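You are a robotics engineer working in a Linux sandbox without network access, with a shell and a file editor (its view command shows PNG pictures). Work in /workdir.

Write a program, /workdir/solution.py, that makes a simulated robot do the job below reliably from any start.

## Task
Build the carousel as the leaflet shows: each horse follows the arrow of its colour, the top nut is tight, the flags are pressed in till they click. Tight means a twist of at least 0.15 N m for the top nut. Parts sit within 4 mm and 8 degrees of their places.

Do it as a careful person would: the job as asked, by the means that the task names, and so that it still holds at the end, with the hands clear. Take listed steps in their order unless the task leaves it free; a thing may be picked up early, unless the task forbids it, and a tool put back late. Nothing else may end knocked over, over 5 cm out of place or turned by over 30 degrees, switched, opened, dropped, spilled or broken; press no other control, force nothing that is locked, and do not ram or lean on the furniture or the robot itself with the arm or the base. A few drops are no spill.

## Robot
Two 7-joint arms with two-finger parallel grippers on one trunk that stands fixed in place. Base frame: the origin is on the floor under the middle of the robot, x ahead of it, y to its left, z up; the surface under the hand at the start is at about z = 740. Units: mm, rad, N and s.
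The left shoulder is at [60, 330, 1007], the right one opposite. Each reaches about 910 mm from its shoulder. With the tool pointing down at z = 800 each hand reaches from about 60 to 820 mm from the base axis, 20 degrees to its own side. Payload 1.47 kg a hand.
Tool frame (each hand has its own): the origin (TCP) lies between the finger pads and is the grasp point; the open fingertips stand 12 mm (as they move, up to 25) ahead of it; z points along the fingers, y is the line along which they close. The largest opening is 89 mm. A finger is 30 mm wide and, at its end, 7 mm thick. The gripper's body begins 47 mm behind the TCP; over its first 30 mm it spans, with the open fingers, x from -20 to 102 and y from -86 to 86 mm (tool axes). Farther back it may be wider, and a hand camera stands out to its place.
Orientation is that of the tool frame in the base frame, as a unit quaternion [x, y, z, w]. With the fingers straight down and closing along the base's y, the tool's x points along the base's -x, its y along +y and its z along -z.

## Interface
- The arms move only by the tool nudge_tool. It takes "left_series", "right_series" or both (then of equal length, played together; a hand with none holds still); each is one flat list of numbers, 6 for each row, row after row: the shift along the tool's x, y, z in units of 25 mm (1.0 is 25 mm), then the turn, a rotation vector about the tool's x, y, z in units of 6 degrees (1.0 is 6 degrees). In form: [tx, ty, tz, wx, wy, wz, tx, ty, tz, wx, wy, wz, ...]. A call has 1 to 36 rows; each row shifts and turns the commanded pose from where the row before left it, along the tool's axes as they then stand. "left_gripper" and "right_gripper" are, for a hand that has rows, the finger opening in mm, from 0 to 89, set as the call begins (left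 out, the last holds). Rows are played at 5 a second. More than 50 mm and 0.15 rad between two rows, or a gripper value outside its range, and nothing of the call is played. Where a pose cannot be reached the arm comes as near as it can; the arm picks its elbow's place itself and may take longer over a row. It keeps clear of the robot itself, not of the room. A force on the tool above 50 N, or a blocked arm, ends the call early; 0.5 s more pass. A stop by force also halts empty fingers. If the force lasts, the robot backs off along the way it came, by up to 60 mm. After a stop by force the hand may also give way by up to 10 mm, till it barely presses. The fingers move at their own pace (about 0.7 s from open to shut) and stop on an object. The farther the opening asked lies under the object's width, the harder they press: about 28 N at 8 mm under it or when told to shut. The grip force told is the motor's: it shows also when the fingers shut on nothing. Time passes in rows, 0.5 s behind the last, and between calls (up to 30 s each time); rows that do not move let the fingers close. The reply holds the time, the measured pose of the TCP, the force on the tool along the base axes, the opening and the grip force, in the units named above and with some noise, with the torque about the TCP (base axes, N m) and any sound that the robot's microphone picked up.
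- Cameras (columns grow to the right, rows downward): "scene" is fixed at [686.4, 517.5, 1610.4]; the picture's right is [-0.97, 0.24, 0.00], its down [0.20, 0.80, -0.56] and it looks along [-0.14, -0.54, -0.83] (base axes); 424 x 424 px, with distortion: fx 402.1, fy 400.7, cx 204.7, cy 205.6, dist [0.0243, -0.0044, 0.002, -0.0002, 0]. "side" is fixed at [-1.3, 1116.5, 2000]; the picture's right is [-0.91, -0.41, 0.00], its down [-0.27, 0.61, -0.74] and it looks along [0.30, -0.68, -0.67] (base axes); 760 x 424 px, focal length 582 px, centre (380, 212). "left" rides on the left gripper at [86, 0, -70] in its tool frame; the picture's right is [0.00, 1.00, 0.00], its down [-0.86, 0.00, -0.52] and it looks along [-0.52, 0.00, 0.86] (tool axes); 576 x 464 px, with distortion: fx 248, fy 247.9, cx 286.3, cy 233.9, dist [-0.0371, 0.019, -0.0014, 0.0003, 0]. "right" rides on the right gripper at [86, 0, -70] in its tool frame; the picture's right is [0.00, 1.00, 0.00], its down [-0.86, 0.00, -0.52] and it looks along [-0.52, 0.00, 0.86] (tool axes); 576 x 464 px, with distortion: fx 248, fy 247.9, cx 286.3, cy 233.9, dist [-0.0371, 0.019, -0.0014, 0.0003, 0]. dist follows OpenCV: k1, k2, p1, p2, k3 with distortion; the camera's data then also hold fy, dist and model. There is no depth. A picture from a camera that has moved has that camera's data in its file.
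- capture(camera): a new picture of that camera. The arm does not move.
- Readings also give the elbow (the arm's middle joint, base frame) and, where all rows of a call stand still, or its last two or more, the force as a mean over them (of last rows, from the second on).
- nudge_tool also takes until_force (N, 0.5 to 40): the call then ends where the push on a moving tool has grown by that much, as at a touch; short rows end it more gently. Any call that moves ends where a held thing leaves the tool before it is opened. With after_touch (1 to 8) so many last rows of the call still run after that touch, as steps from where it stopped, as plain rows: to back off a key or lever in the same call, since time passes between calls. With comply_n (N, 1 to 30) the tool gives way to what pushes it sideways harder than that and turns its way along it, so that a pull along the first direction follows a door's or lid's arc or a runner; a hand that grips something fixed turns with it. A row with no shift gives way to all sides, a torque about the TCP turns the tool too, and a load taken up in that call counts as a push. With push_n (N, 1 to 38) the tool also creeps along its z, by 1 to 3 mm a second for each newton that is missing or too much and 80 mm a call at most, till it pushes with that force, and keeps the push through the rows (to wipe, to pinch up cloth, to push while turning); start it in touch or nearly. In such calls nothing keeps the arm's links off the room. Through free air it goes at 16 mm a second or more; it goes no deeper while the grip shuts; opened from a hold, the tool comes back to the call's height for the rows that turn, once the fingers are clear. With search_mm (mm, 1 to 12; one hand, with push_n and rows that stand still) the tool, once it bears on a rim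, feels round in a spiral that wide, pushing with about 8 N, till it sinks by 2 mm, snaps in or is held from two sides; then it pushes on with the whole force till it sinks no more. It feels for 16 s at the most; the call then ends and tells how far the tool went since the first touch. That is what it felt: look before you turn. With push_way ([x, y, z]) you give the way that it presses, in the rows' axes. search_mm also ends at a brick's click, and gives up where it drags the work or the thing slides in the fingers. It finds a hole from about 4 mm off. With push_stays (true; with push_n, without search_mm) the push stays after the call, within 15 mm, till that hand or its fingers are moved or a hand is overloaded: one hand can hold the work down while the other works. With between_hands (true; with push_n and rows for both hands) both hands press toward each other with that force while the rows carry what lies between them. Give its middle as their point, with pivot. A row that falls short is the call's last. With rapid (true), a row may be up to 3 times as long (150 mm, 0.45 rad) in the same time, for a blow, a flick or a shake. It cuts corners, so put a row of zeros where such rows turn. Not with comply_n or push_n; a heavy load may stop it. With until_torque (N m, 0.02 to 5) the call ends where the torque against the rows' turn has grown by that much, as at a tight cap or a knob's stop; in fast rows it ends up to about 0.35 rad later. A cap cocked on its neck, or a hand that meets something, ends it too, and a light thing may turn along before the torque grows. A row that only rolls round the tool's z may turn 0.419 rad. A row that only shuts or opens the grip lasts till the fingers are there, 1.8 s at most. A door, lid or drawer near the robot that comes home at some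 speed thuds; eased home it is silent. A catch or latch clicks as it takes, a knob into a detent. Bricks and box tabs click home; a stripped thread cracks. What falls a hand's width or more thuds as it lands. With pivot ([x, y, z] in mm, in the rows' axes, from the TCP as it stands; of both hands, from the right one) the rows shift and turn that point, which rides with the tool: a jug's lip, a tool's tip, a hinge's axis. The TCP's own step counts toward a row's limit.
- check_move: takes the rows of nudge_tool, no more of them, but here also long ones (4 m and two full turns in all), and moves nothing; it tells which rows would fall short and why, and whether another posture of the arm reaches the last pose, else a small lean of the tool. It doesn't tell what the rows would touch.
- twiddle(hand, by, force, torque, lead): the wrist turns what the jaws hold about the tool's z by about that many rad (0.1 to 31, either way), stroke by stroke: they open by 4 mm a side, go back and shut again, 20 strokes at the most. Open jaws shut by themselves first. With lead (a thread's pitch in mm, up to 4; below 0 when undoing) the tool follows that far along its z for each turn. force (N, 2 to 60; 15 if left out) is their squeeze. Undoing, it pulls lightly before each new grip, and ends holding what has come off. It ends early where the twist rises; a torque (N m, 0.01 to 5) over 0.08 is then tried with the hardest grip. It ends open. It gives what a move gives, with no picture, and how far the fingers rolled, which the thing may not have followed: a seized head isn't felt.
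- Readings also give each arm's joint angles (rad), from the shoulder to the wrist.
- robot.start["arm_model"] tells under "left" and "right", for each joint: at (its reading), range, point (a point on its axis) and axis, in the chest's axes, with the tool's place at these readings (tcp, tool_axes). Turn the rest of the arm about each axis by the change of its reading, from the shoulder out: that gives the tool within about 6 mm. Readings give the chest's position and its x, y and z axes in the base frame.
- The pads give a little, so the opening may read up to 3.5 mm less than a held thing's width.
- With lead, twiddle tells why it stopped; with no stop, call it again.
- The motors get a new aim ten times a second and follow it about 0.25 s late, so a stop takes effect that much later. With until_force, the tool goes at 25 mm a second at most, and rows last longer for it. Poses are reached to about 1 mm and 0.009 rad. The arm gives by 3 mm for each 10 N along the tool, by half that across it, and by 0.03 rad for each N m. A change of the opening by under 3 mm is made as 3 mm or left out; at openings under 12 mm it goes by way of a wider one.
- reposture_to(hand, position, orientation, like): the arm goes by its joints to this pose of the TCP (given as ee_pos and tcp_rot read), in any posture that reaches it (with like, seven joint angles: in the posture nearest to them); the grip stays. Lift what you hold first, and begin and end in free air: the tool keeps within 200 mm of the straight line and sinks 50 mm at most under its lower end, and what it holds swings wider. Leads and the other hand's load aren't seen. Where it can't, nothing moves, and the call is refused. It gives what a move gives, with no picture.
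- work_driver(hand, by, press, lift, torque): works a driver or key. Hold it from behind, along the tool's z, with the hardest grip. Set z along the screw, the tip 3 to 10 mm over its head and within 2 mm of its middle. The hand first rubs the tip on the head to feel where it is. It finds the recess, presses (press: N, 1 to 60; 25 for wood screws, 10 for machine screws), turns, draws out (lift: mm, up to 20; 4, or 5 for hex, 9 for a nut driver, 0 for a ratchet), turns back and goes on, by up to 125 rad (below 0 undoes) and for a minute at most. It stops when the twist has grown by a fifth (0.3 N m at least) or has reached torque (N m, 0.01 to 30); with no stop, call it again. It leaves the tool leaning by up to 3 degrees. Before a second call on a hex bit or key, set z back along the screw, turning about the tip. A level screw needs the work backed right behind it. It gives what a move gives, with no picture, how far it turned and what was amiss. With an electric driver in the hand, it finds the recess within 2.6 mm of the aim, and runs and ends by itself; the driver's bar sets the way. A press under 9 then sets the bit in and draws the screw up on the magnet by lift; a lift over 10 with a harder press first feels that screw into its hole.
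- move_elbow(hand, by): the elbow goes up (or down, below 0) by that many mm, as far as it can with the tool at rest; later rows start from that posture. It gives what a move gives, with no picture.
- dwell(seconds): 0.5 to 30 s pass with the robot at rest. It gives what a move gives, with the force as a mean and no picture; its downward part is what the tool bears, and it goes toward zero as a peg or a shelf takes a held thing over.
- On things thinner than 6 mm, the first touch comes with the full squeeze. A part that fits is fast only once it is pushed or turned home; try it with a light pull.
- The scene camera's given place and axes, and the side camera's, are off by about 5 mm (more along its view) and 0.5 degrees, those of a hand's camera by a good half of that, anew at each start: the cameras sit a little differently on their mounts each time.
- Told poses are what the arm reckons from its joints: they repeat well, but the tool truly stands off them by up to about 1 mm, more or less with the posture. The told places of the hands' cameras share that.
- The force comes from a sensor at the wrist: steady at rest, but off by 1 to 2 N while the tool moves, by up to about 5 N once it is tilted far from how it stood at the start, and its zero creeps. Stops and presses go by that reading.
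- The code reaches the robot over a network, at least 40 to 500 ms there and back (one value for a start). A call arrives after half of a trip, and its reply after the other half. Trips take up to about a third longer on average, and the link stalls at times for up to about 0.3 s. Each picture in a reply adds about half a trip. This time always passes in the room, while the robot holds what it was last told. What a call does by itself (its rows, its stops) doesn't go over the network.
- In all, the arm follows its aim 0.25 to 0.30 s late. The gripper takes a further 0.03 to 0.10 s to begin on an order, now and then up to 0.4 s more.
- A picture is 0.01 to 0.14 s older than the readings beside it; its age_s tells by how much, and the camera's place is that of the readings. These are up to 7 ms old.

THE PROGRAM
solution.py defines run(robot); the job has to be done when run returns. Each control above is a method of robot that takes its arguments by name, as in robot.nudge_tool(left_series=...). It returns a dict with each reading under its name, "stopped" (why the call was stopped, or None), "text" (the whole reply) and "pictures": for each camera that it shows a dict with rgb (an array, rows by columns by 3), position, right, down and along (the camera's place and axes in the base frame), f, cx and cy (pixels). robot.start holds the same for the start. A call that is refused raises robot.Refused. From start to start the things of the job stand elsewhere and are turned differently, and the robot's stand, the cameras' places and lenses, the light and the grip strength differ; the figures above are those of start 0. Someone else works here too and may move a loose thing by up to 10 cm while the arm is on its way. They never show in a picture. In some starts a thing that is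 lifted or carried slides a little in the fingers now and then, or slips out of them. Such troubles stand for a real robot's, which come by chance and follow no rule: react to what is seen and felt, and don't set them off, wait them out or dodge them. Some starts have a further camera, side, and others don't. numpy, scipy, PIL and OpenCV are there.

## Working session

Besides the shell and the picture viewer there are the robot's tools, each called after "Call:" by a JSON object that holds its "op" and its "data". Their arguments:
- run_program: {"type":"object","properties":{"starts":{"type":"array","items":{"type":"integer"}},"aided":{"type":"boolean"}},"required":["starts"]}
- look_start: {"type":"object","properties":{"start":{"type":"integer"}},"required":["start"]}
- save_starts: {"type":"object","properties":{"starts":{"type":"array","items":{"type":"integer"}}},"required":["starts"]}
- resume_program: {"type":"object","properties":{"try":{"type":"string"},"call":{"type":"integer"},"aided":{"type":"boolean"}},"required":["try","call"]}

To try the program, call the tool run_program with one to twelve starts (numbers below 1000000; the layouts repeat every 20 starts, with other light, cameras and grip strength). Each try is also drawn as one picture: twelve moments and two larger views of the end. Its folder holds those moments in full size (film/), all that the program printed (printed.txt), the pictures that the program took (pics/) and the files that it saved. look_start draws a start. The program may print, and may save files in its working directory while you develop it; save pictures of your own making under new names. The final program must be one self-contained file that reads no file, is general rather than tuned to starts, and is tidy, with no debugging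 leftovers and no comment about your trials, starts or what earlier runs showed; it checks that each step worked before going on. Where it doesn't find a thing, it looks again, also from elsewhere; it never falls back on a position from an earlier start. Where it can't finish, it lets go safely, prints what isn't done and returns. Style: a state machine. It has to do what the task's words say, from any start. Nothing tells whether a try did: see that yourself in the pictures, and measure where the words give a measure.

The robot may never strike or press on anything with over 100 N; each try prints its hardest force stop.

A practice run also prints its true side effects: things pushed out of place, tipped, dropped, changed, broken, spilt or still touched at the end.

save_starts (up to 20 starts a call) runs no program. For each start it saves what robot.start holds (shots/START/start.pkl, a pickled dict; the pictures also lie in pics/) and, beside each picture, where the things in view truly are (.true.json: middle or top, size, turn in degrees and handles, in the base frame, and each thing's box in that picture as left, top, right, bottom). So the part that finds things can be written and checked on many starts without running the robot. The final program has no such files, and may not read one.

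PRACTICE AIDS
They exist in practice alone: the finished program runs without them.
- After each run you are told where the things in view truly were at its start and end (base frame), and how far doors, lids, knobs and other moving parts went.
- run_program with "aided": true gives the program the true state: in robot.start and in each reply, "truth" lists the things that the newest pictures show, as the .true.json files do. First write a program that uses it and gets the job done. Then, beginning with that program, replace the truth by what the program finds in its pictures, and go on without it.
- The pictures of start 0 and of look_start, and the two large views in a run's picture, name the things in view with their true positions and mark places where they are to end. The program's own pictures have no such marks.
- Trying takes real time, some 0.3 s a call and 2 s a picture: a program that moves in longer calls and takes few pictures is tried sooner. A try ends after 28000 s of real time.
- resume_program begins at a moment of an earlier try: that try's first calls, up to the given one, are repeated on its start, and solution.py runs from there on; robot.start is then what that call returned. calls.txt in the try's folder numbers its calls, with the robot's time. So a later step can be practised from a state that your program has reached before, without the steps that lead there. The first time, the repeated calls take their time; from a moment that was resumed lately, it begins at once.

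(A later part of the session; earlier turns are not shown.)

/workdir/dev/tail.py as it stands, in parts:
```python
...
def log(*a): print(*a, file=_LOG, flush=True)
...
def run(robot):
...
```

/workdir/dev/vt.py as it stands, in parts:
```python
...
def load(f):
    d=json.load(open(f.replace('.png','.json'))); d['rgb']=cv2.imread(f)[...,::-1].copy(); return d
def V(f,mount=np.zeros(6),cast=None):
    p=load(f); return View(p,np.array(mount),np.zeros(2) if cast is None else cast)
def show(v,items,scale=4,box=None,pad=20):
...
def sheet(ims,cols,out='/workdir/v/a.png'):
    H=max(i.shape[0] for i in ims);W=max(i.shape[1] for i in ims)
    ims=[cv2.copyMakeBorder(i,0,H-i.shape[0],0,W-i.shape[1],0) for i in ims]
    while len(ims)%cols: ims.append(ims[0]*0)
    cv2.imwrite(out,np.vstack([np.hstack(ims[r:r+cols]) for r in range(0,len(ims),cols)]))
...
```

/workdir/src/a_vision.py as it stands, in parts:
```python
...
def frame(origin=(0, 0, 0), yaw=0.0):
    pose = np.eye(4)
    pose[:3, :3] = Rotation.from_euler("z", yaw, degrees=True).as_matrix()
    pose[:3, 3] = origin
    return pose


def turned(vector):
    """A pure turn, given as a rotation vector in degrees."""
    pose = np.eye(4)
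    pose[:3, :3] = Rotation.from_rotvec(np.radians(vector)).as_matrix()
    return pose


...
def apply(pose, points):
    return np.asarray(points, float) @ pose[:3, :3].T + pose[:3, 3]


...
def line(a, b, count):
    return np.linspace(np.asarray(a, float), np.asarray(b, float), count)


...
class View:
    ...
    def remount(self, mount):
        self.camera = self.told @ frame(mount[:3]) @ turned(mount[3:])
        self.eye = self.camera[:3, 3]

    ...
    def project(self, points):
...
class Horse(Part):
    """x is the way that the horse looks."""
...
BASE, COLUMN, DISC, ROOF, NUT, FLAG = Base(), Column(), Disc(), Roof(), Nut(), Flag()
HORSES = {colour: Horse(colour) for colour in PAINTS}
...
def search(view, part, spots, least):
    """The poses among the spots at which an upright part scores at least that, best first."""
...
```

Call:
{"op": "run_program", "data": {"starts": [0,1], "aided": true}}

```text
start 0: the program ran to its end; ended at 214 s after 106 calls; force stops 0; side effects: none; picture: runs/014_start0/film.png
truly, at the start (base frame, mm): striped column middle [578.0, -305.0, 793.0], turned -90.0 degrees; pink horse middle [483.0, 335.0, 800.0], turned -90.0 degrees; white horse middle [568.0, 255.0, 800.0], turned -90.0 degrees; teal horse middle [483.0, 255.0, 800.0], turned -90.0 degrees; pink horse middle [483.0, 175.0, 800.0], turned -90.0 degrees; white horse middle [568.0, 335.0, 800.0], turned -90.0 degrees; teal horse middle [568.0, 175.0, 800.0], turned -90.0 degrees; canopy disc middle [663.0, -185.0, 772.0], turned -90.0 degrees; striped roof middle [503.0, -165.0, 770.0], turned -90.0 degrees; top nut middle [488.0, -290.0, 766.0], turned 90.0 degrees; flag peg middle [658.0, 343.0, 774.0], turned -90.0 degrees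; flag peg middle [658.0, 301.0, 774.0], turned -90.0 degrees; flag peg middle [658.0, 259.0, 774.0], turned -90.0 degrees; flag peg middle [658.0, 217.0, 774.0], turned -90.0 degrees; flag peg middle [658.0, 175.0, 774.0], turned -90.0 degrees; flag peg middle [658.0, 133.0, 774.0], turned -90.0 degrees
truly, at the end (base frame, mm): striped column middle [584.0, -71.0, 812.0], turned -160.0 degrees; pink horse middle [483.0, 335.0, 800.0], turned -90.0 degrees; white horse middle [559.0, -117.0, 804.0], turned -28.0 degrees; teal horse middle [483.0, 255.0, 800.0], turned -90.0 degrees; pink horse middle [483.0, 175.0, 800.0], turned -90.0 degrees; white horse middle [568.0, 335.0, 800.0], turned -90.0 degrees; teal horse middle [612.0, -116.0, 804.0], turned 30.0 degrees; canopy disc middle [667.0, -195.0, 772.0], turned -88.0 degrees; striped roof middle [503.0, -165.0, 770.0], turned -90.0 degrees; top nut middle [488.0, -290.0, 766.0], turned 90.0 degrees; flag peg middle [658.0, 343.0, 774.0], turned -90.0 degrees; flag peg middle [658.0, 301.0, 774.0], turned -90.0 degrees; flag peg middle [658.0, 259.0, 774.0], turned -90.0 degrees; flag peg middle [658.0, 217.0, 774.0], turned -90.0 degrees; flag peg middle [658.0, 175.0, 774.0], turned -90.0 degrees; flag peg middle [658.0, 133.0, 774.0], turned -90.0 degrees
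dev stop
calls 106 real 286 sim 213.8

start 1: the program ran to its end; ended at 241 s after 121 calls; force stops 0; side effects: none; picture: runs/014_start1/film.png
truly, at the start (base frame, mm): striped column middle [578.0, -305.0, 793.0], turned -90.0 degrees; pink horse middle [483.0, 335.0, 800.0], turned -90.0 degrees; white horse middle [568.0, 255.0, 800.0], turned -90.0 degrees; teal horse middle [483.0, 255.0, 800.0], turned -90.0 degrees; pink horse middle [483.0, 175.0, 800.0], turned -90.0 degrees; white horse middle [568.0, 335.0, 800.0], turned -90.0 degrees; teal horse middle [568.0, 175.0, 800.0], turned -90.0 degrees; canopy disc middle [663.0, -185.0, 772.0], turned -90.0 degrees; striped roof middle [503.0, -165.0, 770.0], turned -90.0 degrees; top nut middle [488.0, -290.0, 766.0], turned 90.0 degrees; flag peg middle [658.0, 343.0, 774.0], turned -90.0 degrees; flag peg middle [658.0, 301.0, 774.0], turned -90.0 degrees; flag peg middle [658.0, 259.0, 774.0], turned -90.0 degrees; flag peg middle [658.0, 217.0, 774.0], turned -90.0 degrees; flag peg middle [658.0, 175.0, 774.0], turned -90.0 degrees; flag peg middle [658.0, 133.0, 774.0], turned -90.0 degrees
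truly, at the end (base frame, mm): striped column middle [583.0, -61.0, 812.0], turned -161.0 degrees; pink horse middle [483.0, 335.0, 800.0], turned -90.0 degrees; white horse middle [556.0, -106.0, 804.0], turned -30.0 degrees; teal horse middle [483.0, 255.0, 800.0], turned -90.0 degrees; pink horse middle [483.0, 175.0, 800.0], turned -90.0 degrees; white horse middle [568.0, 335.0, 800.0], turned -90.0 degrees; teal horse middle [609.0, -107.0, 804.0], turned 31.0 degrees; canopy disc middle [664.0, -187.0, 772.0], turned -89.0 degrees; striped roof middle [503.0, -165.0, 770.0], turned -90.0 degrees; top nut middle [488.0, -290.0, 766.0], turned 90.0 degrees; flag peg middle [658.0, 343.0, 774.0], turned -90.0 degrees; flag peg middle [658.0, 301.0, 774.0], turned -90.0 degrees; flag peg middle [658.0, 259.0, 774.0], turned -90.0 degrees; flag peg middle [658.0, 217.0, 774.0], turned -90.0 degrees; flag peg middle [658.0, 175.0, 774.0], turned -90.0 degrees; flag peg middle [658.0, 133.0, 774.0], turned -90.0 degrees
dev stop
calls 121 real 369 sim 240.4
```

```bash
cd /workdir; cut -c1-200 runs/014_start0/log.txt | head -190
```

```text
== CALIBRATE after #0  0
#1 5.8 repo l n0  [399.8, 300.1, 999.8] b90.1 [-0.2 -0. ] F [0.0, 0.0, 0.3] Mz 0.01 op 88.8 q7 1.66  
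#2 8.2 repo r n0  [539.8, -60.2, 984.8] b-179.9 [-0.1 -0. ] F [0.0, 0.1, 0.1] Mz 0.0 op 88.8 q7 -2.625  
#3 PIC right
#4 11.2 repo r n0  [540.9, 43.4, 975.0] b179.7 [-14.5  -0.1] F [-0.1, 0.6, 0.0] Mz -0.03 op 88.8 q7 -2.309  
#5 PIC right
   climb base 0.76 [599.53  19.39 768.  ] y2.1 l[0. 0.] d [1.01 1.03 0.  ]
   fit base 170 [600.    19.57 766.78] y-0.1 l[0. 0.] d [ 0.47  0.19 -1.22]
#6 14.4 repo r n0  [615.3, 18.3, 974.5] b89.9 [ 0.2 -9.9] F [-0.1, -0.5, 0.5] Mz 0.01 op 88.8 q7 -1.127  
#7 PIC right
   climb base 0.65 [596.47  18.81 768.  ] y-0.3 l[0. 0.] d [-2.04  0.46  0.  ]
   fit base 154 [596.42  19.   765.49] y-0.1 l[-0. -0.] d [-0.06  0.19 -2.51]
#8 18.3 repo r n0  [610.7, -6.5, 975.3] b0.0 [-0.2  0.1] F [-0.3, 0.2, 0.2] Mz -0.01 op 88.8 q7 0.529  
#9 PIC right
   climb base 0.73 [595.81  20.9  768.  ] y-0.7 l[0. 0.] d [-2.71  2.54  0.  ]
   fit base 177 [595.45  21.44 765.86] y-0.1 l[-0.  0.] d [-0.36  0.54 -2.14]
#10 22.2 repo r n0  [565.0, 18.6, 975.8] b-90.1 [-0.2  9.8] F [-0.2, 0.2, -0.4] Mz 0.01 op 88.8 q7 2.283  
#11 PIC right
   climb base 0.66 [598.27  22.34 768.  ] y0.5 l[0. 0.] d [-0.25  3.99  0.  ]
   fit base 152 [598.57  22.29 765.72] y-0.1 l[-0.  0.] d [ 0.3  -0.05 -2.28]
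#12 25.7 repo r n0  [399.5, -299.9, 999.9] b-89.9 [-0.1  0.1] F [-0.1, -0.2, 0.1] Mz 0.0 op 88.8 q7 1.651  
#13 31.4 repo l n0  [539.7, 44.8, 975.2] b179.7 [-14.9  -0.1] F [-0.8, 0.1, 0.3] Mz 0.0 op 88.8 q7 -2.436  
#14 PIC left
   climb base 0.71 [596.72  19.55 768.2 ] y0.4 l[0. 0.] d [-0.78 -1.03  0.  ]
   fit base 121 [596.9   19.22 768.3 ] y0.6 l[0. 0.] d [ 0.17 -0.33  0.1 ]
#15 34.7 repo l n0  [564.7, 20.9, 975.0] b-89.7 [0.1 9.8] F [0.2, 0.6, 0.1] Mz 0.0 op 88.8 q7 -1.152  
#16 PIC left
   climb base 0.6 [599.3   20.58 768.2 ] y-1.6 l[0. 0.] d [1.79 0.   0.  ]
   fit base 104 [599.49  20.96 768.75] y0.5 l[-0.  0.] d [0.19 0.37 0.55]
#17 38.5 repo l n0  [609.5, -4.5, 975.7] b0.1 [-0.1  0.1] F [0.1, 0.2, 0.2] Mz 0.01 op 88.8 q7 0.55  
#18 PIC left
   climb base 0.67 [598.06  23.33 768.2 ] y1.6 l[0. 0.] d [0.56 2.75 0.  ]
   fit base 113 [597.99  23.66 768.26] y0.0 l[0. 0.] d [-0.08  0.33  0.06]
#19 42.1 repo l n0  [614.3, 20.4, 975.0] b89.9 [-0.1 -9.9] F [-0.2, -0.3, -0.2] Mz 0.0 op 88.8 q7 2.19  
#20 PIC left
   climb base 0.57 [595.26  21.82 768.2 ] y-0.4 l[0. 0.] d [-2.25  1.24  0.  ]
   fit base 109 [595.25  21.82 767.87] y0.4 l[0. 0.] d [-0.   -0.   -0.33]
    [597.51  20.58 768.2 ] y-0.0 l[0. 0.] [(array([ 0.44, -1.29, -3.05, -0.12,  0.11, -0.02]), array([ 0., -0.]), array([0., 0., 0.])), (array([ 2.31, -0.04,  0.29, -0.11, -0.05,  0.12]), array([-0.02
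== NEXT after #20 column 16
== SURVEY after #20 column 16
#21 49.9 repo l n0  [494.6, 241.4, 960.3] b179.9 [0.  0.1] F [0.0, 0.1, 0.0] Mz 0.0 op 88.8 q7 -2.909  
#22 PIC left
      T teal horse [483.0, 255.0, 800.0] -90.0 0
#23 52.3 repo l n0  [625.3, 170.7, 960.1] b179.9 [ 0.3 -0. ] F [0.4, 0.2, -0.1] Mz -0.01 op 88.8 q7 -2.861  
#24 PIC left
      T flag peg [658.0, 175.0, 774.0] -90.0 0
#25 58.8 repo l n0  [399.4, 300.9, 999.8] b90.0 [-0.2 -0.1] F [0.2, 0.0, 0.1] Mz 0.0 op 88.8 q7 1.642  
#26 65.1 repo r n0  [495.3, -239.9, 960.3] b179.8 [-0.1 -0.2] F [-0.7, -0.6, 0.1] Mz 0.0 op 88.8 q7 -2.911  
#27 PIC right
#28 67.7 repo r n0  [625.3, -169.6, 959.8] b-179.8 [ 0.  -0.1] F [-0.1, 0.3, 0.4] Mz 0.0 op 88.8 q7 -2.862  
#29 PIC right
      T canopy disc [663.0, -185.0, 772.0] -90.0 0
    canopy disc [(661, -185, 0)]
    roof [(503, -165, 0)]
    column [(577, -304, 0)]
    pink horse [(483, 176, -93), (483, 335, -93)]
    teal horse [(567, 175, -91), (483, 256, -90)]
    top nut [(489, -290, 0)]
    white horse [(568, 335, -90), (569, 256, -93)]
    flag [(659, 266, -109), (659, 308, -131), (658, 349, -102), (657, 224, -93), (656, 182, -82), (657, 140, 170)]
== NEXT after #29 column 16
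== APPROACH after #29 column 16
#30 93.2 repo r n0  [576.8, -304.1, 1000.0] b82.5 [-0.  -0.2] F [-0.2, 0.6, 0.1] Mz -0.01 op 88.8 q7 -1.396  
#31 94.8 nudg r n4 {'right_gripper': 48.0} [577.1, -303.7, 880.1] b82.6 [-0.1 -0.1] F [0.1, -0.1, 0.0] Mz -0.02 op 48.0 q7 -1.4  ["right joints allow a turn about the tool's z of: [4.538, -1.745]"]
#32 PIC right
      T striped column [578.0, -305.0, 793.0] -90.0 0
   climb column 0.86 [ 577.49 -303.58  749.2 ] y0.0 l[0. 0.] d [0.3 0.3 0. ]
   fit column 124 [ 577.6  -304.74  748.01] y0.6 l[-0. -0.] d [ 0.11 -1.17 -1.19]
== GRASP after #32 column 16
#33 96.7 nudg r n1 {'right_gripper': 48.0} [577.7, -305.1, 879.9] b83.1 [-0.2 -0.1] F [-0.1, 0.1, 0.3] Mz 0.0 op 48.0 q7 -1.412  ["right joints allow a turn about the tool's z of: [5.061, -1.745]"]
#34 98.9 nudg r n7 {'until_force': 6} [577.6, -305.0, 847.8] b83.1 [-0.2 -0.1] F [0.1, 0.1, 0.1] Mz -0.01 op 48.0 q7 -1.412  ["right joints allow a turn about the tool's z of: [5.061, -1.745]"]
#35 PIC right
      T striped column [578.0, -305.0, 793.0] -90.0 0
   climb column 0.88 [ 577.29 -304.74  748.01] y-0.3 l[-0. -0.] d [-0.3  0.   0. ]
   fit column 125 [ 577.65 -304.75  748.23] y0.5 l[-0. -0.] d [ 0.36 -0.    0.21]
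#36 100.5 nudg r n1  [577.5, -305.0, 848.0] b83.1 [-0.2 -0.1] F [0.1, 0.2, 0.2] Mz -0.01 op 48.0 q7 -1.412  ["right joints allow a turn about the tool's z of: [5.061, -1.745]"]
#37 102.4 nudg r n2 {'right_gripper': 0.0} [577.5, -305.0, 848.0] b83.1 [-0.2 -0.1] F [0.2, 0.0, -0.1] Mz -0.01 op 33.6 q7 -1.412  ["right joints allow a turn about the tool's z of: [5.061, -1.745]"]
#38 103.9 nudg r n4  [577.5, -304.9, 880.1] b83.1 [-0.2 -0.1] F [-0.3, 0.0, -0.2] Mz 0.0 op 33.6 q7 -1.41  ["right joints allow a turn about the tool's z of: [5.061, -1.745]"]
== CARRY after #38 column 16
#39 105.5 nudg r n4  [577.1, -305.0, 1030.4] b83.1 [-0.1 -0.1] F [-0.1, 0.2, -0.7] Mz 0.0 op 33.6 q7 -1.405  ["right joints allow a turn about the tool's z of: [4.363, -1.571]"]
#40 108.4 nudg r n10  [593.0, -14.4, 1030.9] b82.5 [-0.2  0. ] F [-0.3, 0.2, -0.5] Mz -0.02 op 33.6 q7 -0.862  ["right joints allow a turn about the tool's z of: [4.189, -2.269]"]
== AIM after #40 column 16
#41 PIC right
      T striped column [593.0, -14.0, 976.0] -90.0 0
   fit base 159 [597.53  20.15 768.2 ] y0.0 l[ 0. -0.] d [ 0.03 -0.44 -0.  ]
   fit column 110 [592.84 -13.37 930.8 ] y0.2 l[-0.47 -0.1 ] d [-0.16  0.9  -0.33]
#42 110.2 nudg r n2  [598.7, 18.9, 1031.6] b82.5 [0.4 0.2] F [0.3, -0.1, 0.0] Mz 0.0 op 33.6 q7 -0.822  ["right joints allow a turn about the tool's z of: [4.014, -2.443]"]
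#43 PIC right
      T striped column [598.0, 19.0, 976.0] -90.0 0
   fit base 152 [597.33  20.27 768.2 ] y-0.0 l[-0. -0.] d [-0.2   0.12 -0.  ]
   fit column 111 [597.49  18.74 931.13] y0.1 l[0.16 0.23] d [-0.04 -0.83 -0.37]
== INSERT after #43 column 16
#44 112.2 nudg r n1  [598.6, 20.2, 1022.9] b82.5 [ 0.2 -0.3] F [-0.6, 0.2, -0.1] Mz -0.01 op 33.6 q7 -0.82  ["right joints allow a turn about the tool's z of: [4.014, -2.443]"]
#45 113.1 nudg r n1  [598.4, 20.2, 1022.7] b82.5 [ 0.4 -0.3] F [-0.1, 0.1, -0.3] Mz 0.0 op 33.6 q7 -0.82  ["right joints allow a turn about the tool's z of: [4.014, -2.443]"]
#46 119.6 nudg r n29 {'until_force': 3.5} [597.6, 19.8, 877.4] b82.5 [ 0.4 -0.3] F [-0.1, 0.0, 0.2] Mz 0.0 op 33.6 q7 -0.805  ["right joints allow a turn about the tool's z of: [4.189, -2.443]"]
== RELEASE after #46 column 16
#47 121.2 nudg r n2 {'right_gripper': 45.0} [597.5, 19.8, 877.6] b82.5 [ 0.4 -0.3] F [0.2, 0.0, 0.2] Mz 0.0 op 44.8 q7 -0.805  ["right joints allow a turn about the tool's z of: [4.189, -2.443]"]
#48 123.3 nudg r n7  [597.1, 20.3, 975.6] b82.5 [ 0.4 -0.3] F [0.0, 0.1, -0.4] Mz 0.0 op 44.8 q7 -0.813  ["right joints allow a turn about the tool's z of: [4.189, -2.443]"]
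== CHECK after #48 column 16
#49 PIC right
      T striped column [597.0, 20.0, 812.0] -89.0 0
   fit base 160 [597.24  20.46 768.2 ] y0.0 l[ 0. -0.] d [-0.09  0.19  0.  ]
   climb column 0.71 [596.74  21.18 768.2 ] y0.8 l[0. 0.] d [-0.5   0.72  0.  ]
== NEXT after #49 white horse 15
== APPROACH after #49 white horse 15
#50 127.8 repo r n0  [399.9, -300.3, 1000.1] b-89.8 [-0.2 -0. ] F [0.1, 0.0, -0.2] Mz -0.01 op 44.8 q7 1.648  
#51 134.0 repo l n0  [568.5, 256.8, 1000.2] b177.3 [-0.1  0. ] F [0.2, 0.2, -0.4] Mz 0.02 op 88.8 q7 -2.92  
#52 135.4 nudg l n3 {'left_gripper': 20.0} [569.0, 256.1, 894.3] b177.4 [0.  0.1] F [0.1, 0.1, 0.0] Mz 0.01 op 19.5 q7 -2.827  ["left joints allow a turn about the tool's z of: [0.698, -6.109]"]
#53 PIC left
      T white horse [568.0, 255.0, 800.0] -90.0 0
   climb white horse 0.72 [567.58 256.12 749.2 ] y-95.4 l[0. 0.] d [-1.2   0.24  0.  ]
== GRASP after #53 white horse 15
#54 137.2 nudg l n1 {'left_gripper': 20.0} [567.8, 256.5, 894.4] b174.7 [-0.2  0.1] F [0.6, 0.1, -0.2] Mz 0.0 op 19.5 q7 -2.875  ["left joints allow a turn about the tool's z of: [0.524, -6.109]"]
#55 139.6 nudg l n8 {'until_force': 6} [567.4, 257.3, 856.4] b174.7 [-0.1  0.1] F [0.6, 0.1, -0.1] Mz 0.01 op 19.5 q7 -2.829  ["left joints allow a turn about the tool's z of: [0.524, -6.109]"]
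#56 PIC left
      T white horse [568.0, 255.0, 800.0] -90.0 0
   climb white horse 0.73 [566.68 256.12 749.2 ] y-98.1 l[0. 0.] d [-0.89  0.    0.  ]
#57 141.2 nudg l n1  [566.6, 257.6, 856.5] b174.7 [-0.1  0.1] F [0.6, 0.2, -0.1] Mz 0.01 op 19.5 q7 -2.831  ["left joints allow a turn about the tool's z of: [0.524, -6.109]"]
#58 142.2 nudg l n1  [566.1, 256.4, 856.4] b174.7 [-0.1  0.1] F [0.5, 0.2, 0.0] Mz 0.01 op 19.5 q7 -2.827  ["left joints allow a turn about the tool's z of: [0.524, -6.109]"]
#59 143.8 nudg l n2 {'left_gripper': 0.0} [566.2, 256.4, 856.5] b174.7 [-0.2  0.2] F [0.7, -0.1, 0.0] Mz 0.0 op 6.1 q7 -2.829  ["left joints allow a turn about the tool's z of: [0.524, -6.109]"]
#60 145.3 nudg l n4  [566.9, 256.2, 888.6] b174.6 [ 0.1 -0. ] F [0.4, 0.4, -0.5] Mz 0.0 op 6.1 q7 -2.868  ["left joints allow a turn about the tool's z of: [0.524, -6.109]"]
== CARRY after #60 white horse 15
#61 146.7 nudg l n3  [566.1, 257.2, 974.6] b174.7 [ 0.3 -0. ] F [0.4, 0.8, -0.4] Mz 0.01 op 6.1 q7 -2.957  ["left joints allow a turn about the tool's z of: [0.698, -6.109]"]
#62 149.5 nudg l n36  [561.7, 207.7, 974.5] b124.4 [0.3 0.4] F [0.7, 0.4, -0.4] Mz 0.0 op 6.1 q7 -3.063  ['left hand out of reach, approached as far as the arm can: row 8 (row 8: joint 7 at its end (1
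#63 150.4 nudg l n3  [561.4, 207.2, 974.5] b124.3 [0.3 0.4] F [0.6, 0.5, -0.4] Mz 0.0 op 6.1 q7 -3.063  ['left hand out of reach, approached as far as the arm can: row 1 (row 1: joint 7 at its end (1 
#64 154.2 nudg l n15 {'left_gripper': 0.0} [571.4, -25.0, 900.5] b-117.1 [-1.  -0.2] F [0.3, 0.5, -0.2] Mz 0.01 op 6.1 q7 -0.836  ["left joints allow a turn about the tool's z of: [2.094, -4.363]"]
== AIM after #64 white horse 15
#65 PIC left
      T white horse [572.0, -24.0, 844.0] -28.0 1
   fit base 120 [598.81  20.17 768.2 ] y0.6 l[0. 0.] d [ 1.57 -0.29 -0.  ]
   fit white horse 13 [571.31 -25.   793.16] y-29.9 l[-0.64 -0.06] d [-0.98  0.15 -0.05]
#66 155.7 nudg l n1  [574.0, -26.2, 900.3] b-116.7 [-0.4 -0.2] F [0.2, 0.2, 0.1] Mz 0.0 op 6.1 q7 -0.841  ["left joints allow a turn about the tool's z of: [2.094, -4.363]"]
#67 PIC left
      T white horse [575.0, -25.0, 844.0] -27.0 1
   fit base 123 [598.58  20.19 768.2 ] y0.1 l[0. 0.] d [-0.24  0.02 -0.  ]
   fit white horse 12 [573.66 -24.97 792.96] y-29.5 l[-0.5  -0.56] d [ 0.82  1.14 -0.  ]
== INSERT after #67 white horse 15
#68 157.5 nudg l n2  [573.9, -26.7, 878.6] b-117.1 [0.2 0.3] F [0.5, 0.6, -0.1] Mz 0.0 op 6.1 q7 -0.848  ["left joints allow a turn about the tool's z of: [2.094, -4.189]"]
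#69 158.5 nudg l n1  [573.1, -25.2, 878.2] b-117.1 [0.2 0.3] F [0.5, 0.4, -0.1] Mz 0.0 op 6.1 q7 -0.845  ["left joints allow a turn about the tool's z of: [2.094, -4.189]"]
#70 159.4 nudg l n1  [574.0, -26.8, 879.3] b-117.1 [0.2 0.3] F [0.6, 0.3, -0.2] Mz 0.01 op 6.1 q7 -0.848  ["left joints allow a turn about the tool's z of: [2.094, -4.189]"]
#71 160.4 nudg l n1  [573.0, -25.4, 878.2] b-117.1 [0.2 0.3] F [0.6, 0.3, -0.2] Mz 0.0 op 6.1 q7 -0.845  ["left joints allow a turn about the tool's z of: [2.094, -4.189]"]
#72 161.4 nudg l n1  [573.1, -25.4, 878.4] b-117.1 [0.2 0.3] F [0.7, 0.2, -0.2] Mz 0.0 op 6.1 q7 -0.845  ["left joints allow a turn about the tool's z of: [2.094, -4.189]"]
#73 162.8 nudg l n7 {'until_force': 3.5} [573.1, -25.8, 875.0] b-117.1 [0.2 0.3] F [0.4, 0.3, 0.3] Mz 0.01 op 6.1 q7 -0.845 STOP stopped in row 3 (left hand): the force on the tool changed by as much 
#74 165.7 nudg l n5 {'push_n': 10, 'search_mm': 3} [573.9, -26.6, 860.0] b-117.2 [0.7 0.3] F [0.3, 0.4, 0.7] Mz 0.01 op 6.1 q7 -0.848 STOP stopped in row 5 (left hand): it sank and bears again, or is 
== RELEASE after #74 white horse 15
#75 167.1 nudg l n2 {'left_gripper': 17.0} [573.7, -26.6, 860.0] b-117.2 [0.2 0.4] F [0.6, 0.3, -0.1] Mz 0.0 op 16.8 q7 -0.843  ["left joints allow a turn about the tool's z of: [2.094, -4.014]"]
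#76 168.5 nudg l n3  [573.6, -26.7, 904.3] b-117.2 [0.3 0.4] F [0.3, 0.1, -0.6] Mz 0.0 op 16.8 q7 -0.853  ["left joints allow a turn about the tool's z of: [2.094, -3.84]"]
== CHECK after #76 white horse 15
#77 PIC left
      T white horse [573.0, -26.0, 804.0] -28.0 0
   fit base 117 [598.76  20.66 768.2 ] y0.1 l[-0.  0.] d [0.18 0.47 0.  ]
   climb white horse 0.71 [571.97 -25.71 753.2 ] y-26.1 l[0. 0.] d [-0.4  -0.41  0.  ]
== NEXT after #77 teal horse 14
== APPROACH after #77 teal horse 14
#78 170.4 nudg l n3  [573.0, -26.4, 999.4] b-117.1 [0.3 0.3] F [0.8, 0.3, -0.4] Mz 0.01 op 16.8 q7 -0.909  ["left joints allow a turn about the tool's z of: [2.094, -4.014]"]
#79 174.0 repo l n0  [567.6, 176.6, 1000.2] b178.6 [0.2 0.1] F [0.7, 0.3, -0.2] Mz 0.0 op 16.8 q7 -2.868  
#80 175.4 nudg l n3 {'left_gripper': 20.0} [567.6, 175.9, 894.5] b178.6 [ 0.2 -0. ] F [0.7, 0.3, 0.2] Mz 0.0 op 20.0 q7 -2.859  ["left joints allow a turn about the tool's z of: [0.175, -6.283]"]
#81 PIC left
      T teal horse [568.0, 175.0, 800.0] -90.0 0
   climb teal horse 0.63 [567.65 175.43 749.2 ] y-94.2 l[0. 0.] d [0.24 0.   0.  ]
== GRASP after #81 teal horse 14
#82 177.3 nudg l n1 {'left_gripper': 20.0} [567.2, 176.1, 894.0] b175.8 [ 0.1 -0. ] F [0.7, 0.3, -0.1] Mz -0.01 op 20.0 q7 -2.906  ["left joints allow a turn about the tool's z of: [0.175, -6.283]"]
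#83 179.6 nudg l n8 {'until_force': 6} [567.2, 176.3, 856.3] b175.8 [ 0.2 -0. ] F [0.7, 0.3, -0.2] Mz 0.0 op 20.0 q7 -2.901  ["left joints allow a turn about the tool's z of: [0.175, -6.283]"]
#84 PIC left
      T teal horse [568.0, 175.0, 800.0] -90.0 0
   climb teal horse 0.68 [566.98 175.43 749.2 ] y-91.5 l[0. 0.] d [-0.67  0.    0.  ]
#85 181.3 nudg l n1  [567.3, 176.3, 856.4] b175.8 [ 0.1 -0. ] F [0.7, 0.2, -0.1] Mz 0.0 op 20.0 q7 -2.901  ["left joints allow a turn about the tool's z of: [0.175, -6.283]"]
#86 182.7 nudg l n2 {'left_gripper': 0.0} [567.3, 176.3, 856.3] b175.8 [ 0.1 -0. ] F [0.7, 0.2, -0.1] Mz 0.0 op 6.1 q7 -2.901  ["left joints allow a turn about the tool's z of: [0.175, -6.283]"]
#87 184.3 nudg l n4  [566.8, 176.7, 887.9] b175.8 [ 0.2 -0. ] F [0.6, 0.3, -0.4] Mz 0.0 op 6.1 q7 -2.904  ["left joints allow a turn about the tool's z of: [0.175, -6.283]"]
== CARRY after #87 teal horse 14
#88 185.7 nudg l n3  [566.8, 176.6, 975.4] b175.8 [ 0.2 -0. ] F [0.5, 0.4, -0.3] Mz 0.0 op 6.1 q7 -2.909  ["left joints allow a turn about the tool's z of: [0.175, -6.109]"]
#89 189.1 nudg l n32  [592.8, 133.4, 975.3] b124.6 [-0.2 -0.1] F [0.6, 0.1, -0.2] Mz 0.0 op 6.1 q7 -3.06  ['left hand out of reach, approached as far as the arm can: row 8 (row 8: joint 7 at its end (
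#90 194.3 nudg l n22 {'left_gripper': 0.0} [624.7, -24.3, 900.4] b-62.3 [0.1 0.1] F [0.4, 0.5, 0.0] Mz 0.0 op 6.1 q7 -0.054  ["left joints allow a turn about the tool's z of: [2.967, -3.142]"]
== AIM after #90 teal horse 14
#91 PIC left
      T striped column [601.0, -54.0, 812.0] -71.0 0
      T teal horse [624.0, -24.0, 844.0] 28.0 0
   fit base 22 [599.55  18.33 768.2 ] y0.9 l[-0. -0.] d [ 0.79 -2.33  0.  ]
   climb base 0.28 [587.22  19.67 768.2 ] y17.2 l[0. 0.] d [-11.54  -0.99   0.  ]
   fit base 24 [589.02  18.95 768.2 ] y16.8 l[-0.  0.] d [ 1.8  -0.72 -0.  ]
   fit base 126 [600.99 -51.41 768.2 ] y-4.2 l[0. 0.] d [0.05 0.01 0.  ]
   fit teal horse 13 [624.27 -23.93 793.33] y30.4 l[ 0.25 -0.61] d [-0.5   1.6   0.03]
#92 198.1 nudg l n4  [624.4, -96.5, 900.3] b-66.7 [0.2 0.9] F [0.5, 0.2, 0.0] Mz 0.0 op 6.1 q7 -0.267  ["left joints allow a turn about the tool's z of: [2.793, -3.316]"]
#93 PIC left
      T teal horse [623.0, -97.0, 845.0] 23.0 1
   fit base 19 [599.23 -52.74 768.2 ] y-5.2 l[0. 0.] d [-1.76 -1.33 -0.  ]
   climb base 0.64 [584.76 -69.79 768.2 ] y0.2 l[0. 0.] d [-16.23 -18.37   0.  ]
   fit base 107 [584.56 -69.19 768.2 ] y1.2 l[-0.  0.] d [-0.2  0.6 -0. ]
   fit base 106 [584.56 -69.19 768.2 ] y1.2 l[-0.  0.] d [-0.15  0.44 -0.  ]
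   fit teal horse 22 [621.83 -95.44 793.24] y25.7 l[ 0.77 -1.23] d [-2.07  2.08  0.02]
```

```bash
cd /workdir && cat > dev/ov.py <<'E'
"""ov.py run[_start] calls... [-b box] [-c cols] [-p part] : overlays of the last fits per picture"""
exec(open('/workdir/dev/vt.py').read())
import pickle,io
a=sys.argv[1:]
def opt(k,d):
    if k in a: i=a.index(k); v=a[i+1]; del a[i:i+2]; return v
    return d
box=int(opt('-b',400)); cols=int(opt('-c',4)); only=opt('-p',''); pad=int(opt('-m',20))
r=a[0].split('_'); d=glob.glob(f'/workdir/runs/{int(r[0]):03d}_start{r[1] if r[1:] else "*"}')[0]
F=pickle.load(open(d+'/fits.pkl','rb')); PARTS={p.name:p for p in (BASE,COLUMN,DISC,ROOF,NUT,FLAG,*HORSES.values())}
ims=[]
for n in map(int,a[1:]):
    f=glob.glob(f'{d}/pics/{n:03d}_*.png')[0]; v=V(f); last={}
    for k,name,p,cam,s in F:
        if k==n and only in name: last[name]=p; v.camera=cam; v.eye=cam[:3,3]
    im=show(v,[(PARTS[k].outline,p) for k,p in last.items()],box=box,pad=pad) if last else cv2.resize(cv2.imread(f)[::-1,::-1],None,fx=box/576,fy=box/576)
    cv2.putText(im,str(n),(3,14),0,.5,(0,255,255)); ims.append(im)
sheet(ims,cols)
E
python3 dev/ov.py 14_0 56 65 67 84 91 93 -p horse -b 560 -c 6 -m 28
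```

```text
Traceback (most recent call last):
  File "/workdir/dev/ov.py", line 13, in <module>
    f=glob.glob(f'{d}/pics/{n:03d}_*.png')[0]; v=V(f); last={}
      ~~~~~~~~~~~~~~~~~~~~~~~~~~~~~~~~~~~~^^^
IndexError: list index out of range
```

View /workdir/v/a.png

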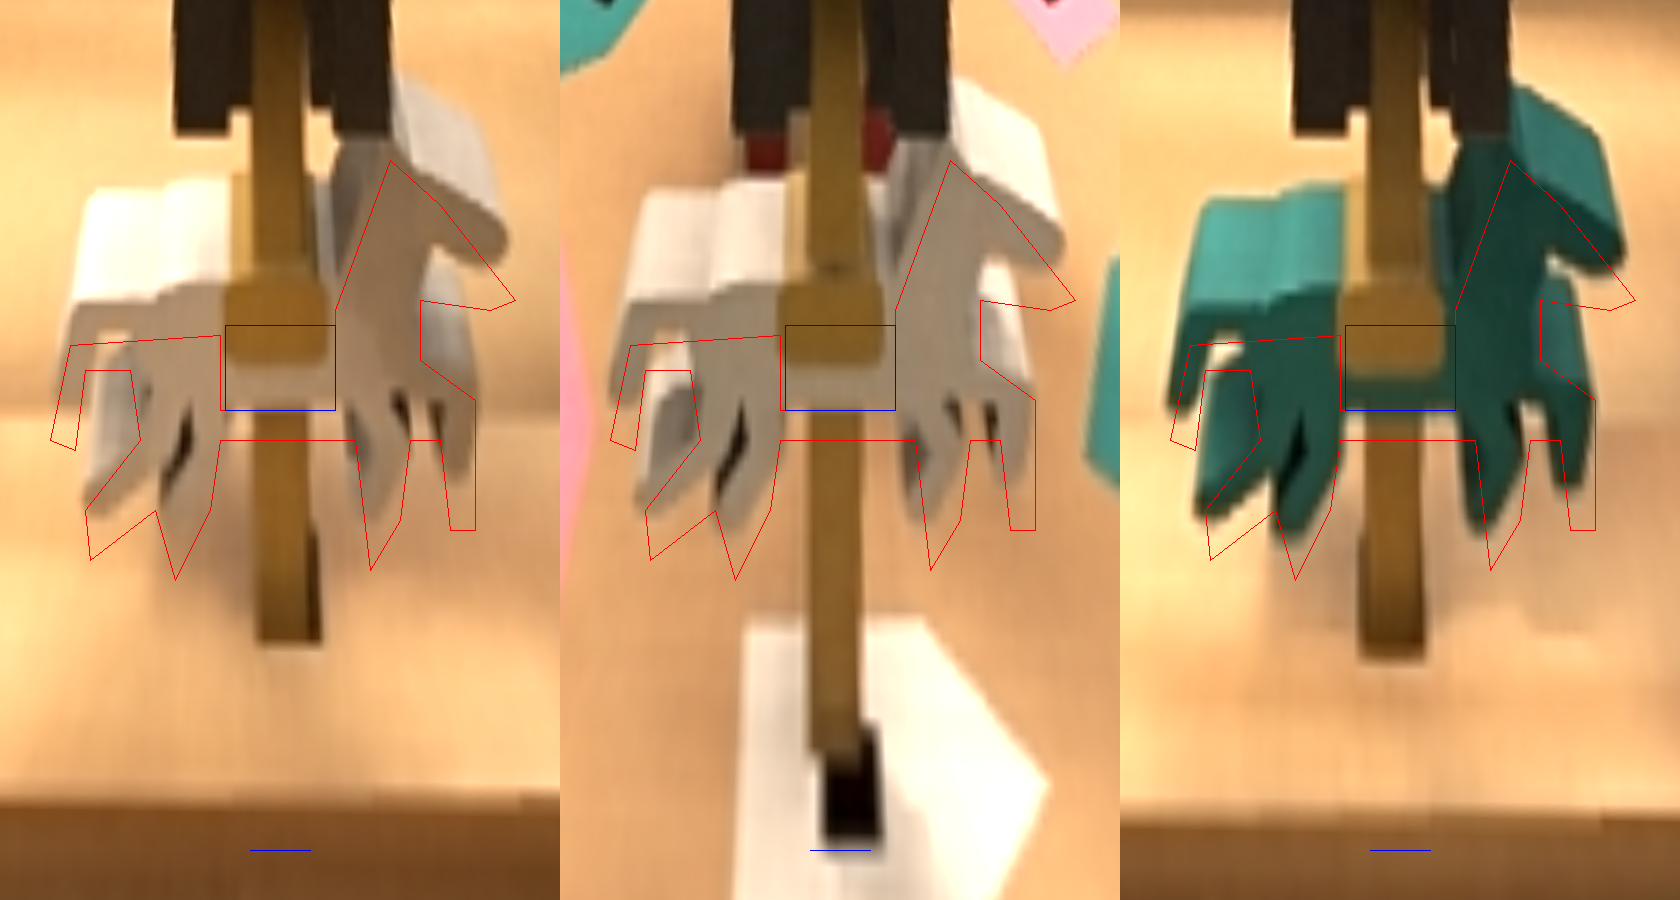

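```bash
cd /workdir && ls runs/014_start0/pics | grep png | tr '\n' ' '; head -8 runs/014_start0/calls.txt; ls runs/014_start0
```

```text
000_left.png 000_right.png 000_scene.png 000_side.png 004_right.png 007_right.png 009_right.png 012_right.png 014_right.png 019_left.png 021_left.png 024_left.png 026_left.png 029_left.png 031_left.png 036_right.png 038_right.png 042_right.png 046_right.png 053_right.png 055_right.png 063_right.png 069_left.png 072_left.png 083_left.png 085_left.png 096_left.png 101_left.png 104_left.png 113_left.png 115_left.png 117_left.png 119_left.png 129_left.png 1 5.8 s reposture_to
2 8.2 s reposture_to
3 8.4 s capture
4 11.2 s reposture_to
5 11.4 s capture
6 14.4 s reposture_to
7 14.7 s capture
8 18.3 s reposture_to
calls.txt
film
film.png
fits.pkl
log.txt
pics
printed.txt
solution.py
states.pkl
```

```bash
cd /workdir && cat >> dev/vt.py <<'E'
def rundir(s):
    r=str(s).split('_'); return glob.glob(f'/workdir/runs/{int(r[0]):03d}_start{r[1] if r[1:] else "*"}')[0]
def picfile(d,n):
    caps=[int(l.split()[0][1:]) for l in open(d+'/log.txt') if ' PIC ' in l]
    fs=sorted((f for f in glob.glob(d+'/pics/*.png') if not os.path.basename(f).startswith('000')),key=lambda f:int(os.path.basename(f).split('_')[0]))
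    return fs[len(fs)-len(caps)+caps.index(n)]
def runview(s,n):
    import pickle
    d=rundir(s); f=picfile(d,n); side='left' if 'left' in f else 'right'
    txt=open(d+'/log.txt').read(); m=re.search('cast '+side+r' \[(.*?)\]',txt)
    v=V(f,cast=np.array(m.group(1).split(),float) if m else None); last={}
    for k,name,p,cam,sc in pickle.load(open(d+'/fits.pkl','rb')):
        if k==n: last[name]=p; v.camera=cam; v.eye=cam[:3,3]
    return v,last
PARTS={p.name:p for p in (BASE,COLUMN,DISC,ROOF,NUT,FLAG,*HORSES.values())}
E
cat > dev/ov.py <<'E'
"""ov.py run[_start] calls... [-b box] [-c cols] [-p part] [-m margin] : overlays of the last fits per picture"""
exec(open('/workdir/dev/vt.py').read())
a=sys.argv[1:]
def opt(k,d):
    if k in a: i=a.index(k); v=a[i+1]; del a[i:i+2]; return v
    return d
box=int(opt('-b',400)); cols=int(opt('-c',4)); only=opt('-p',''); pad=int(opt('-m',20))
ims=[]
for n in map(int,a[1:]):
    v,last=runview(a[0],n); last={k:p for k,p in last.items() if only in k}
    im=show(v,[(PARTS[k].outline,p) for k,p in last.items()],box=box,pad=pad) if last else cv2.resize(v.rgb.astype(np.uint8)[::-1,::-1,::-1],None,fx=box/576,fy=box/576)
    cv2.putText(im,str(n),(3,14),0,.5,(0,255,255)); ims.append(im)
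sheet(ims,cols)
E
python3 dev/ov.py 14_0 56 65 67 84 91 93 -p horse -b 450 -c 3 -m 38
```

```text
(no output)
```

View /workdir/v/a.png

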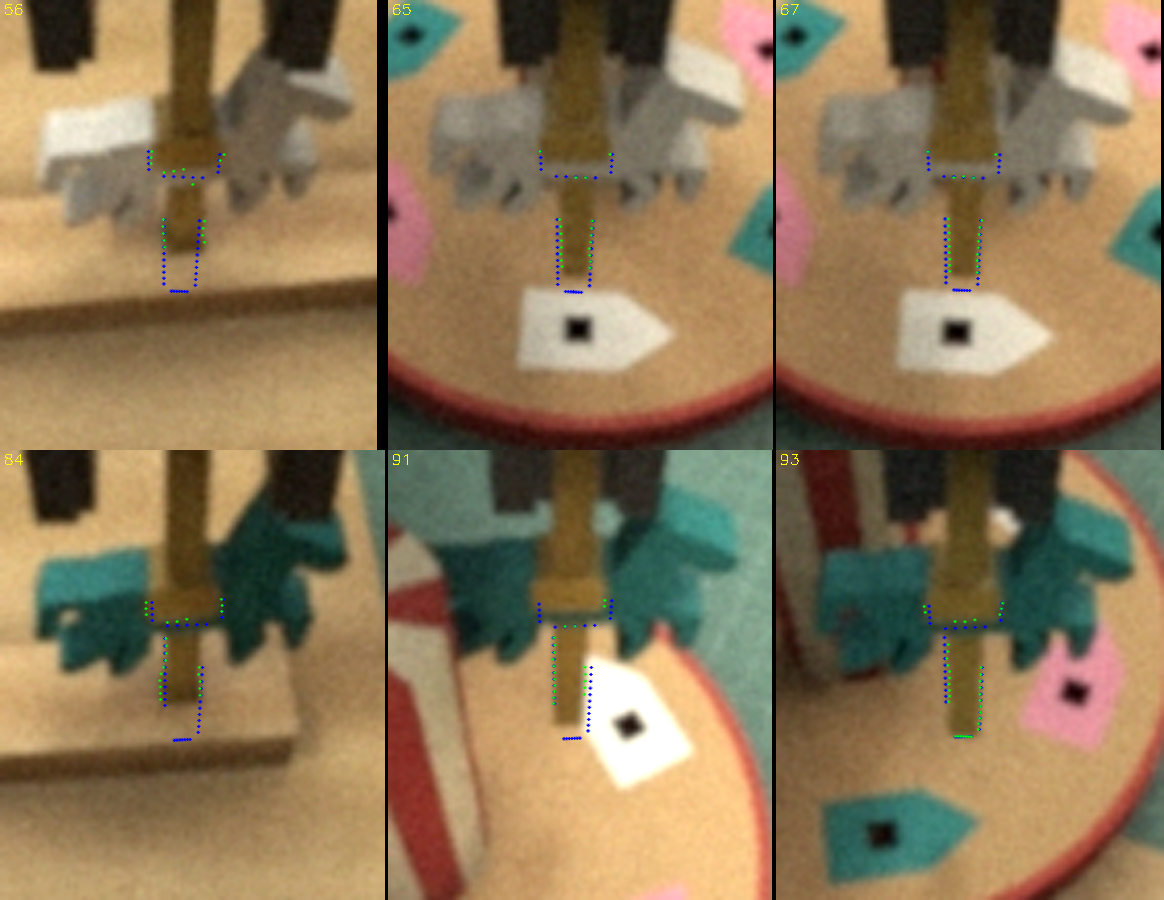

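```bash
cd /workdir && grep -h -A0 "array" runs/014_start*/log.txt; grep -n "PIC\|T white\|T teal" runs/014_start1/log.txt | sed -n 10,60p | tr '\n' ' ' | cut -c1-1500; cat > dev/t7.py <<'E'
exec(open('dev/vt.py').read())
ims=[]
def rect(v,p,y,s=7):
    xs=np.arange(-28,28,1/s); zs=np.arange(105,-5,-1/s); X,Z=np.meshgrid(xs,zs)
    px=v.project(apply(p,np.stack([X,X*0+y,Z],-1))).astype(np.float32)
    im=cv2.remap(v.rgb,px[...,0],px[...,1],cv2.INTER_CUBIC); im=np.clip(im*1.4,0,255).astype(np.uint8)[...,::-1].copy()
    cv2.polylines(im,[np.array([((x+28)*s,(105-z)*s) for x,z in Horse.BODY],np.int32)],True,(0,0,255))
    for z in range(0,105,10): cv2.line(im,(0,(105-z)*s),(15,(105-z)*s),(255,255,0)); cv2.putText(im,str(z),(16,(105-z)*s+4),0,.35,(255,255,0))
    return im
for n in (22,81,84):
    v,_=runview('14_0',n)
    if n==22:
        import pickle; m=np.array([2.31,-0.04,0.29,-0.11,-0.05,0.12]); c=runview('14_0',53)[0]; off=(c.told@frame(m[:3])@turned(m[3:])-c.camera)[:3,3]; print(off); v.told[:3,3]-=off; v.remount(m)
    ims.append(rect(v,frame((567.5,175.6,749.2),-90),-4))
for n in (81,):
    v,_=runview('14_0',53); ims.append(rect(v,frame((567.5,255.6,749.2),-90),-4))
sheet(ims,4)
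E
python3 dev/t7.py
```

```text
    [597.51  20.58 768.2 ] y-0.0 l[0. 0.] [(array([ 0.44, -1.29, -3.05, -0.12,  0.11, -0.02]), array([ 0., -0.]), array([0., 0., 0.])), (array([ 2.31, -0.04,  0.29, -0.11, -0.05,  0.12]), array([-0.02,  0.01]), array([-0.08,  0.88,  0.22]))]
--
    [597.81  20.34 768.52] y0.2 l[0. 0.] [(array([-2.54, -0.28, -0.37, -0.13,  0.34, -0.39]), array([-0.03,  0.02]), array([0., 0., 0.])), (array([-0.82,  2.21, -5.07, -0.13,  0.23, -0.07]), array([-0.04,  0.01]), array([-0.43,  0.3 , -0.12]))]
42:#22 PIC left 43:      T teal horse [483.0, 255.0, 800.0] -90.0 0 45:#24 PIC left 49:#27 PIC right 51:#29 PIC right 65:#32 PIC right 72:#35 PIC right 83:#41 PIC right 88:#43 PIC right 103:#52 PIC right 112:#56 PIC left 113:      T white horse [568.0, 255.0, 800.0] -90.0 0 118:#59 PIC left 119:      T white horse [568.0, 255.0, 800.0] -90.0 0 131:#68 PIC left 132:      T white horse [571.0, -24.0, 844.0] -22.0 0 136:#70 PIC left 137:      T white horse [573.0, -26.0, 844.0] -22.0 2 141:#72 PIC left 142:      T white horse [573.0, -28.0, 844.0] -22.0 1 155:#80 PIC left 156:      T white horse [574.0, -27.0, 804.0] -27.0 0 164:#84 PIC left 165:      T teal horse [568.0, 175.0, 800.0] -90.0 0 170:#87 PIC left 171:      T teal horse [568.0, 175.0, 800.0] -90.0 0 182:#95 PIC left 184:      T teal horse [625.0, -26.0, 843.0] 32.0 1 191:#97 PIC left 192:      T teal horse [617.0, -100.0, 843.0] 29.0 1 199:#99 PIC left 200:      T teal horse [608.0, -105.0, 843.0] 30.0 1 213:#108 PIC left 214:      T teal horse [610.0, -105.0, 838.0] 31.0 1 218:#110 PIC left 219:      T teal horse [610.0, -107.0, 845.0] 32.0 2 223:#112 PIC left 224:      T teal horse [611.0, -107.0, 845.0] 32.0 1 238:#121 PIC left 239:      T teal horse [609.0, -107.0, 804.0] 31.0 0 
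[-0.08  0.88  0.22]
```

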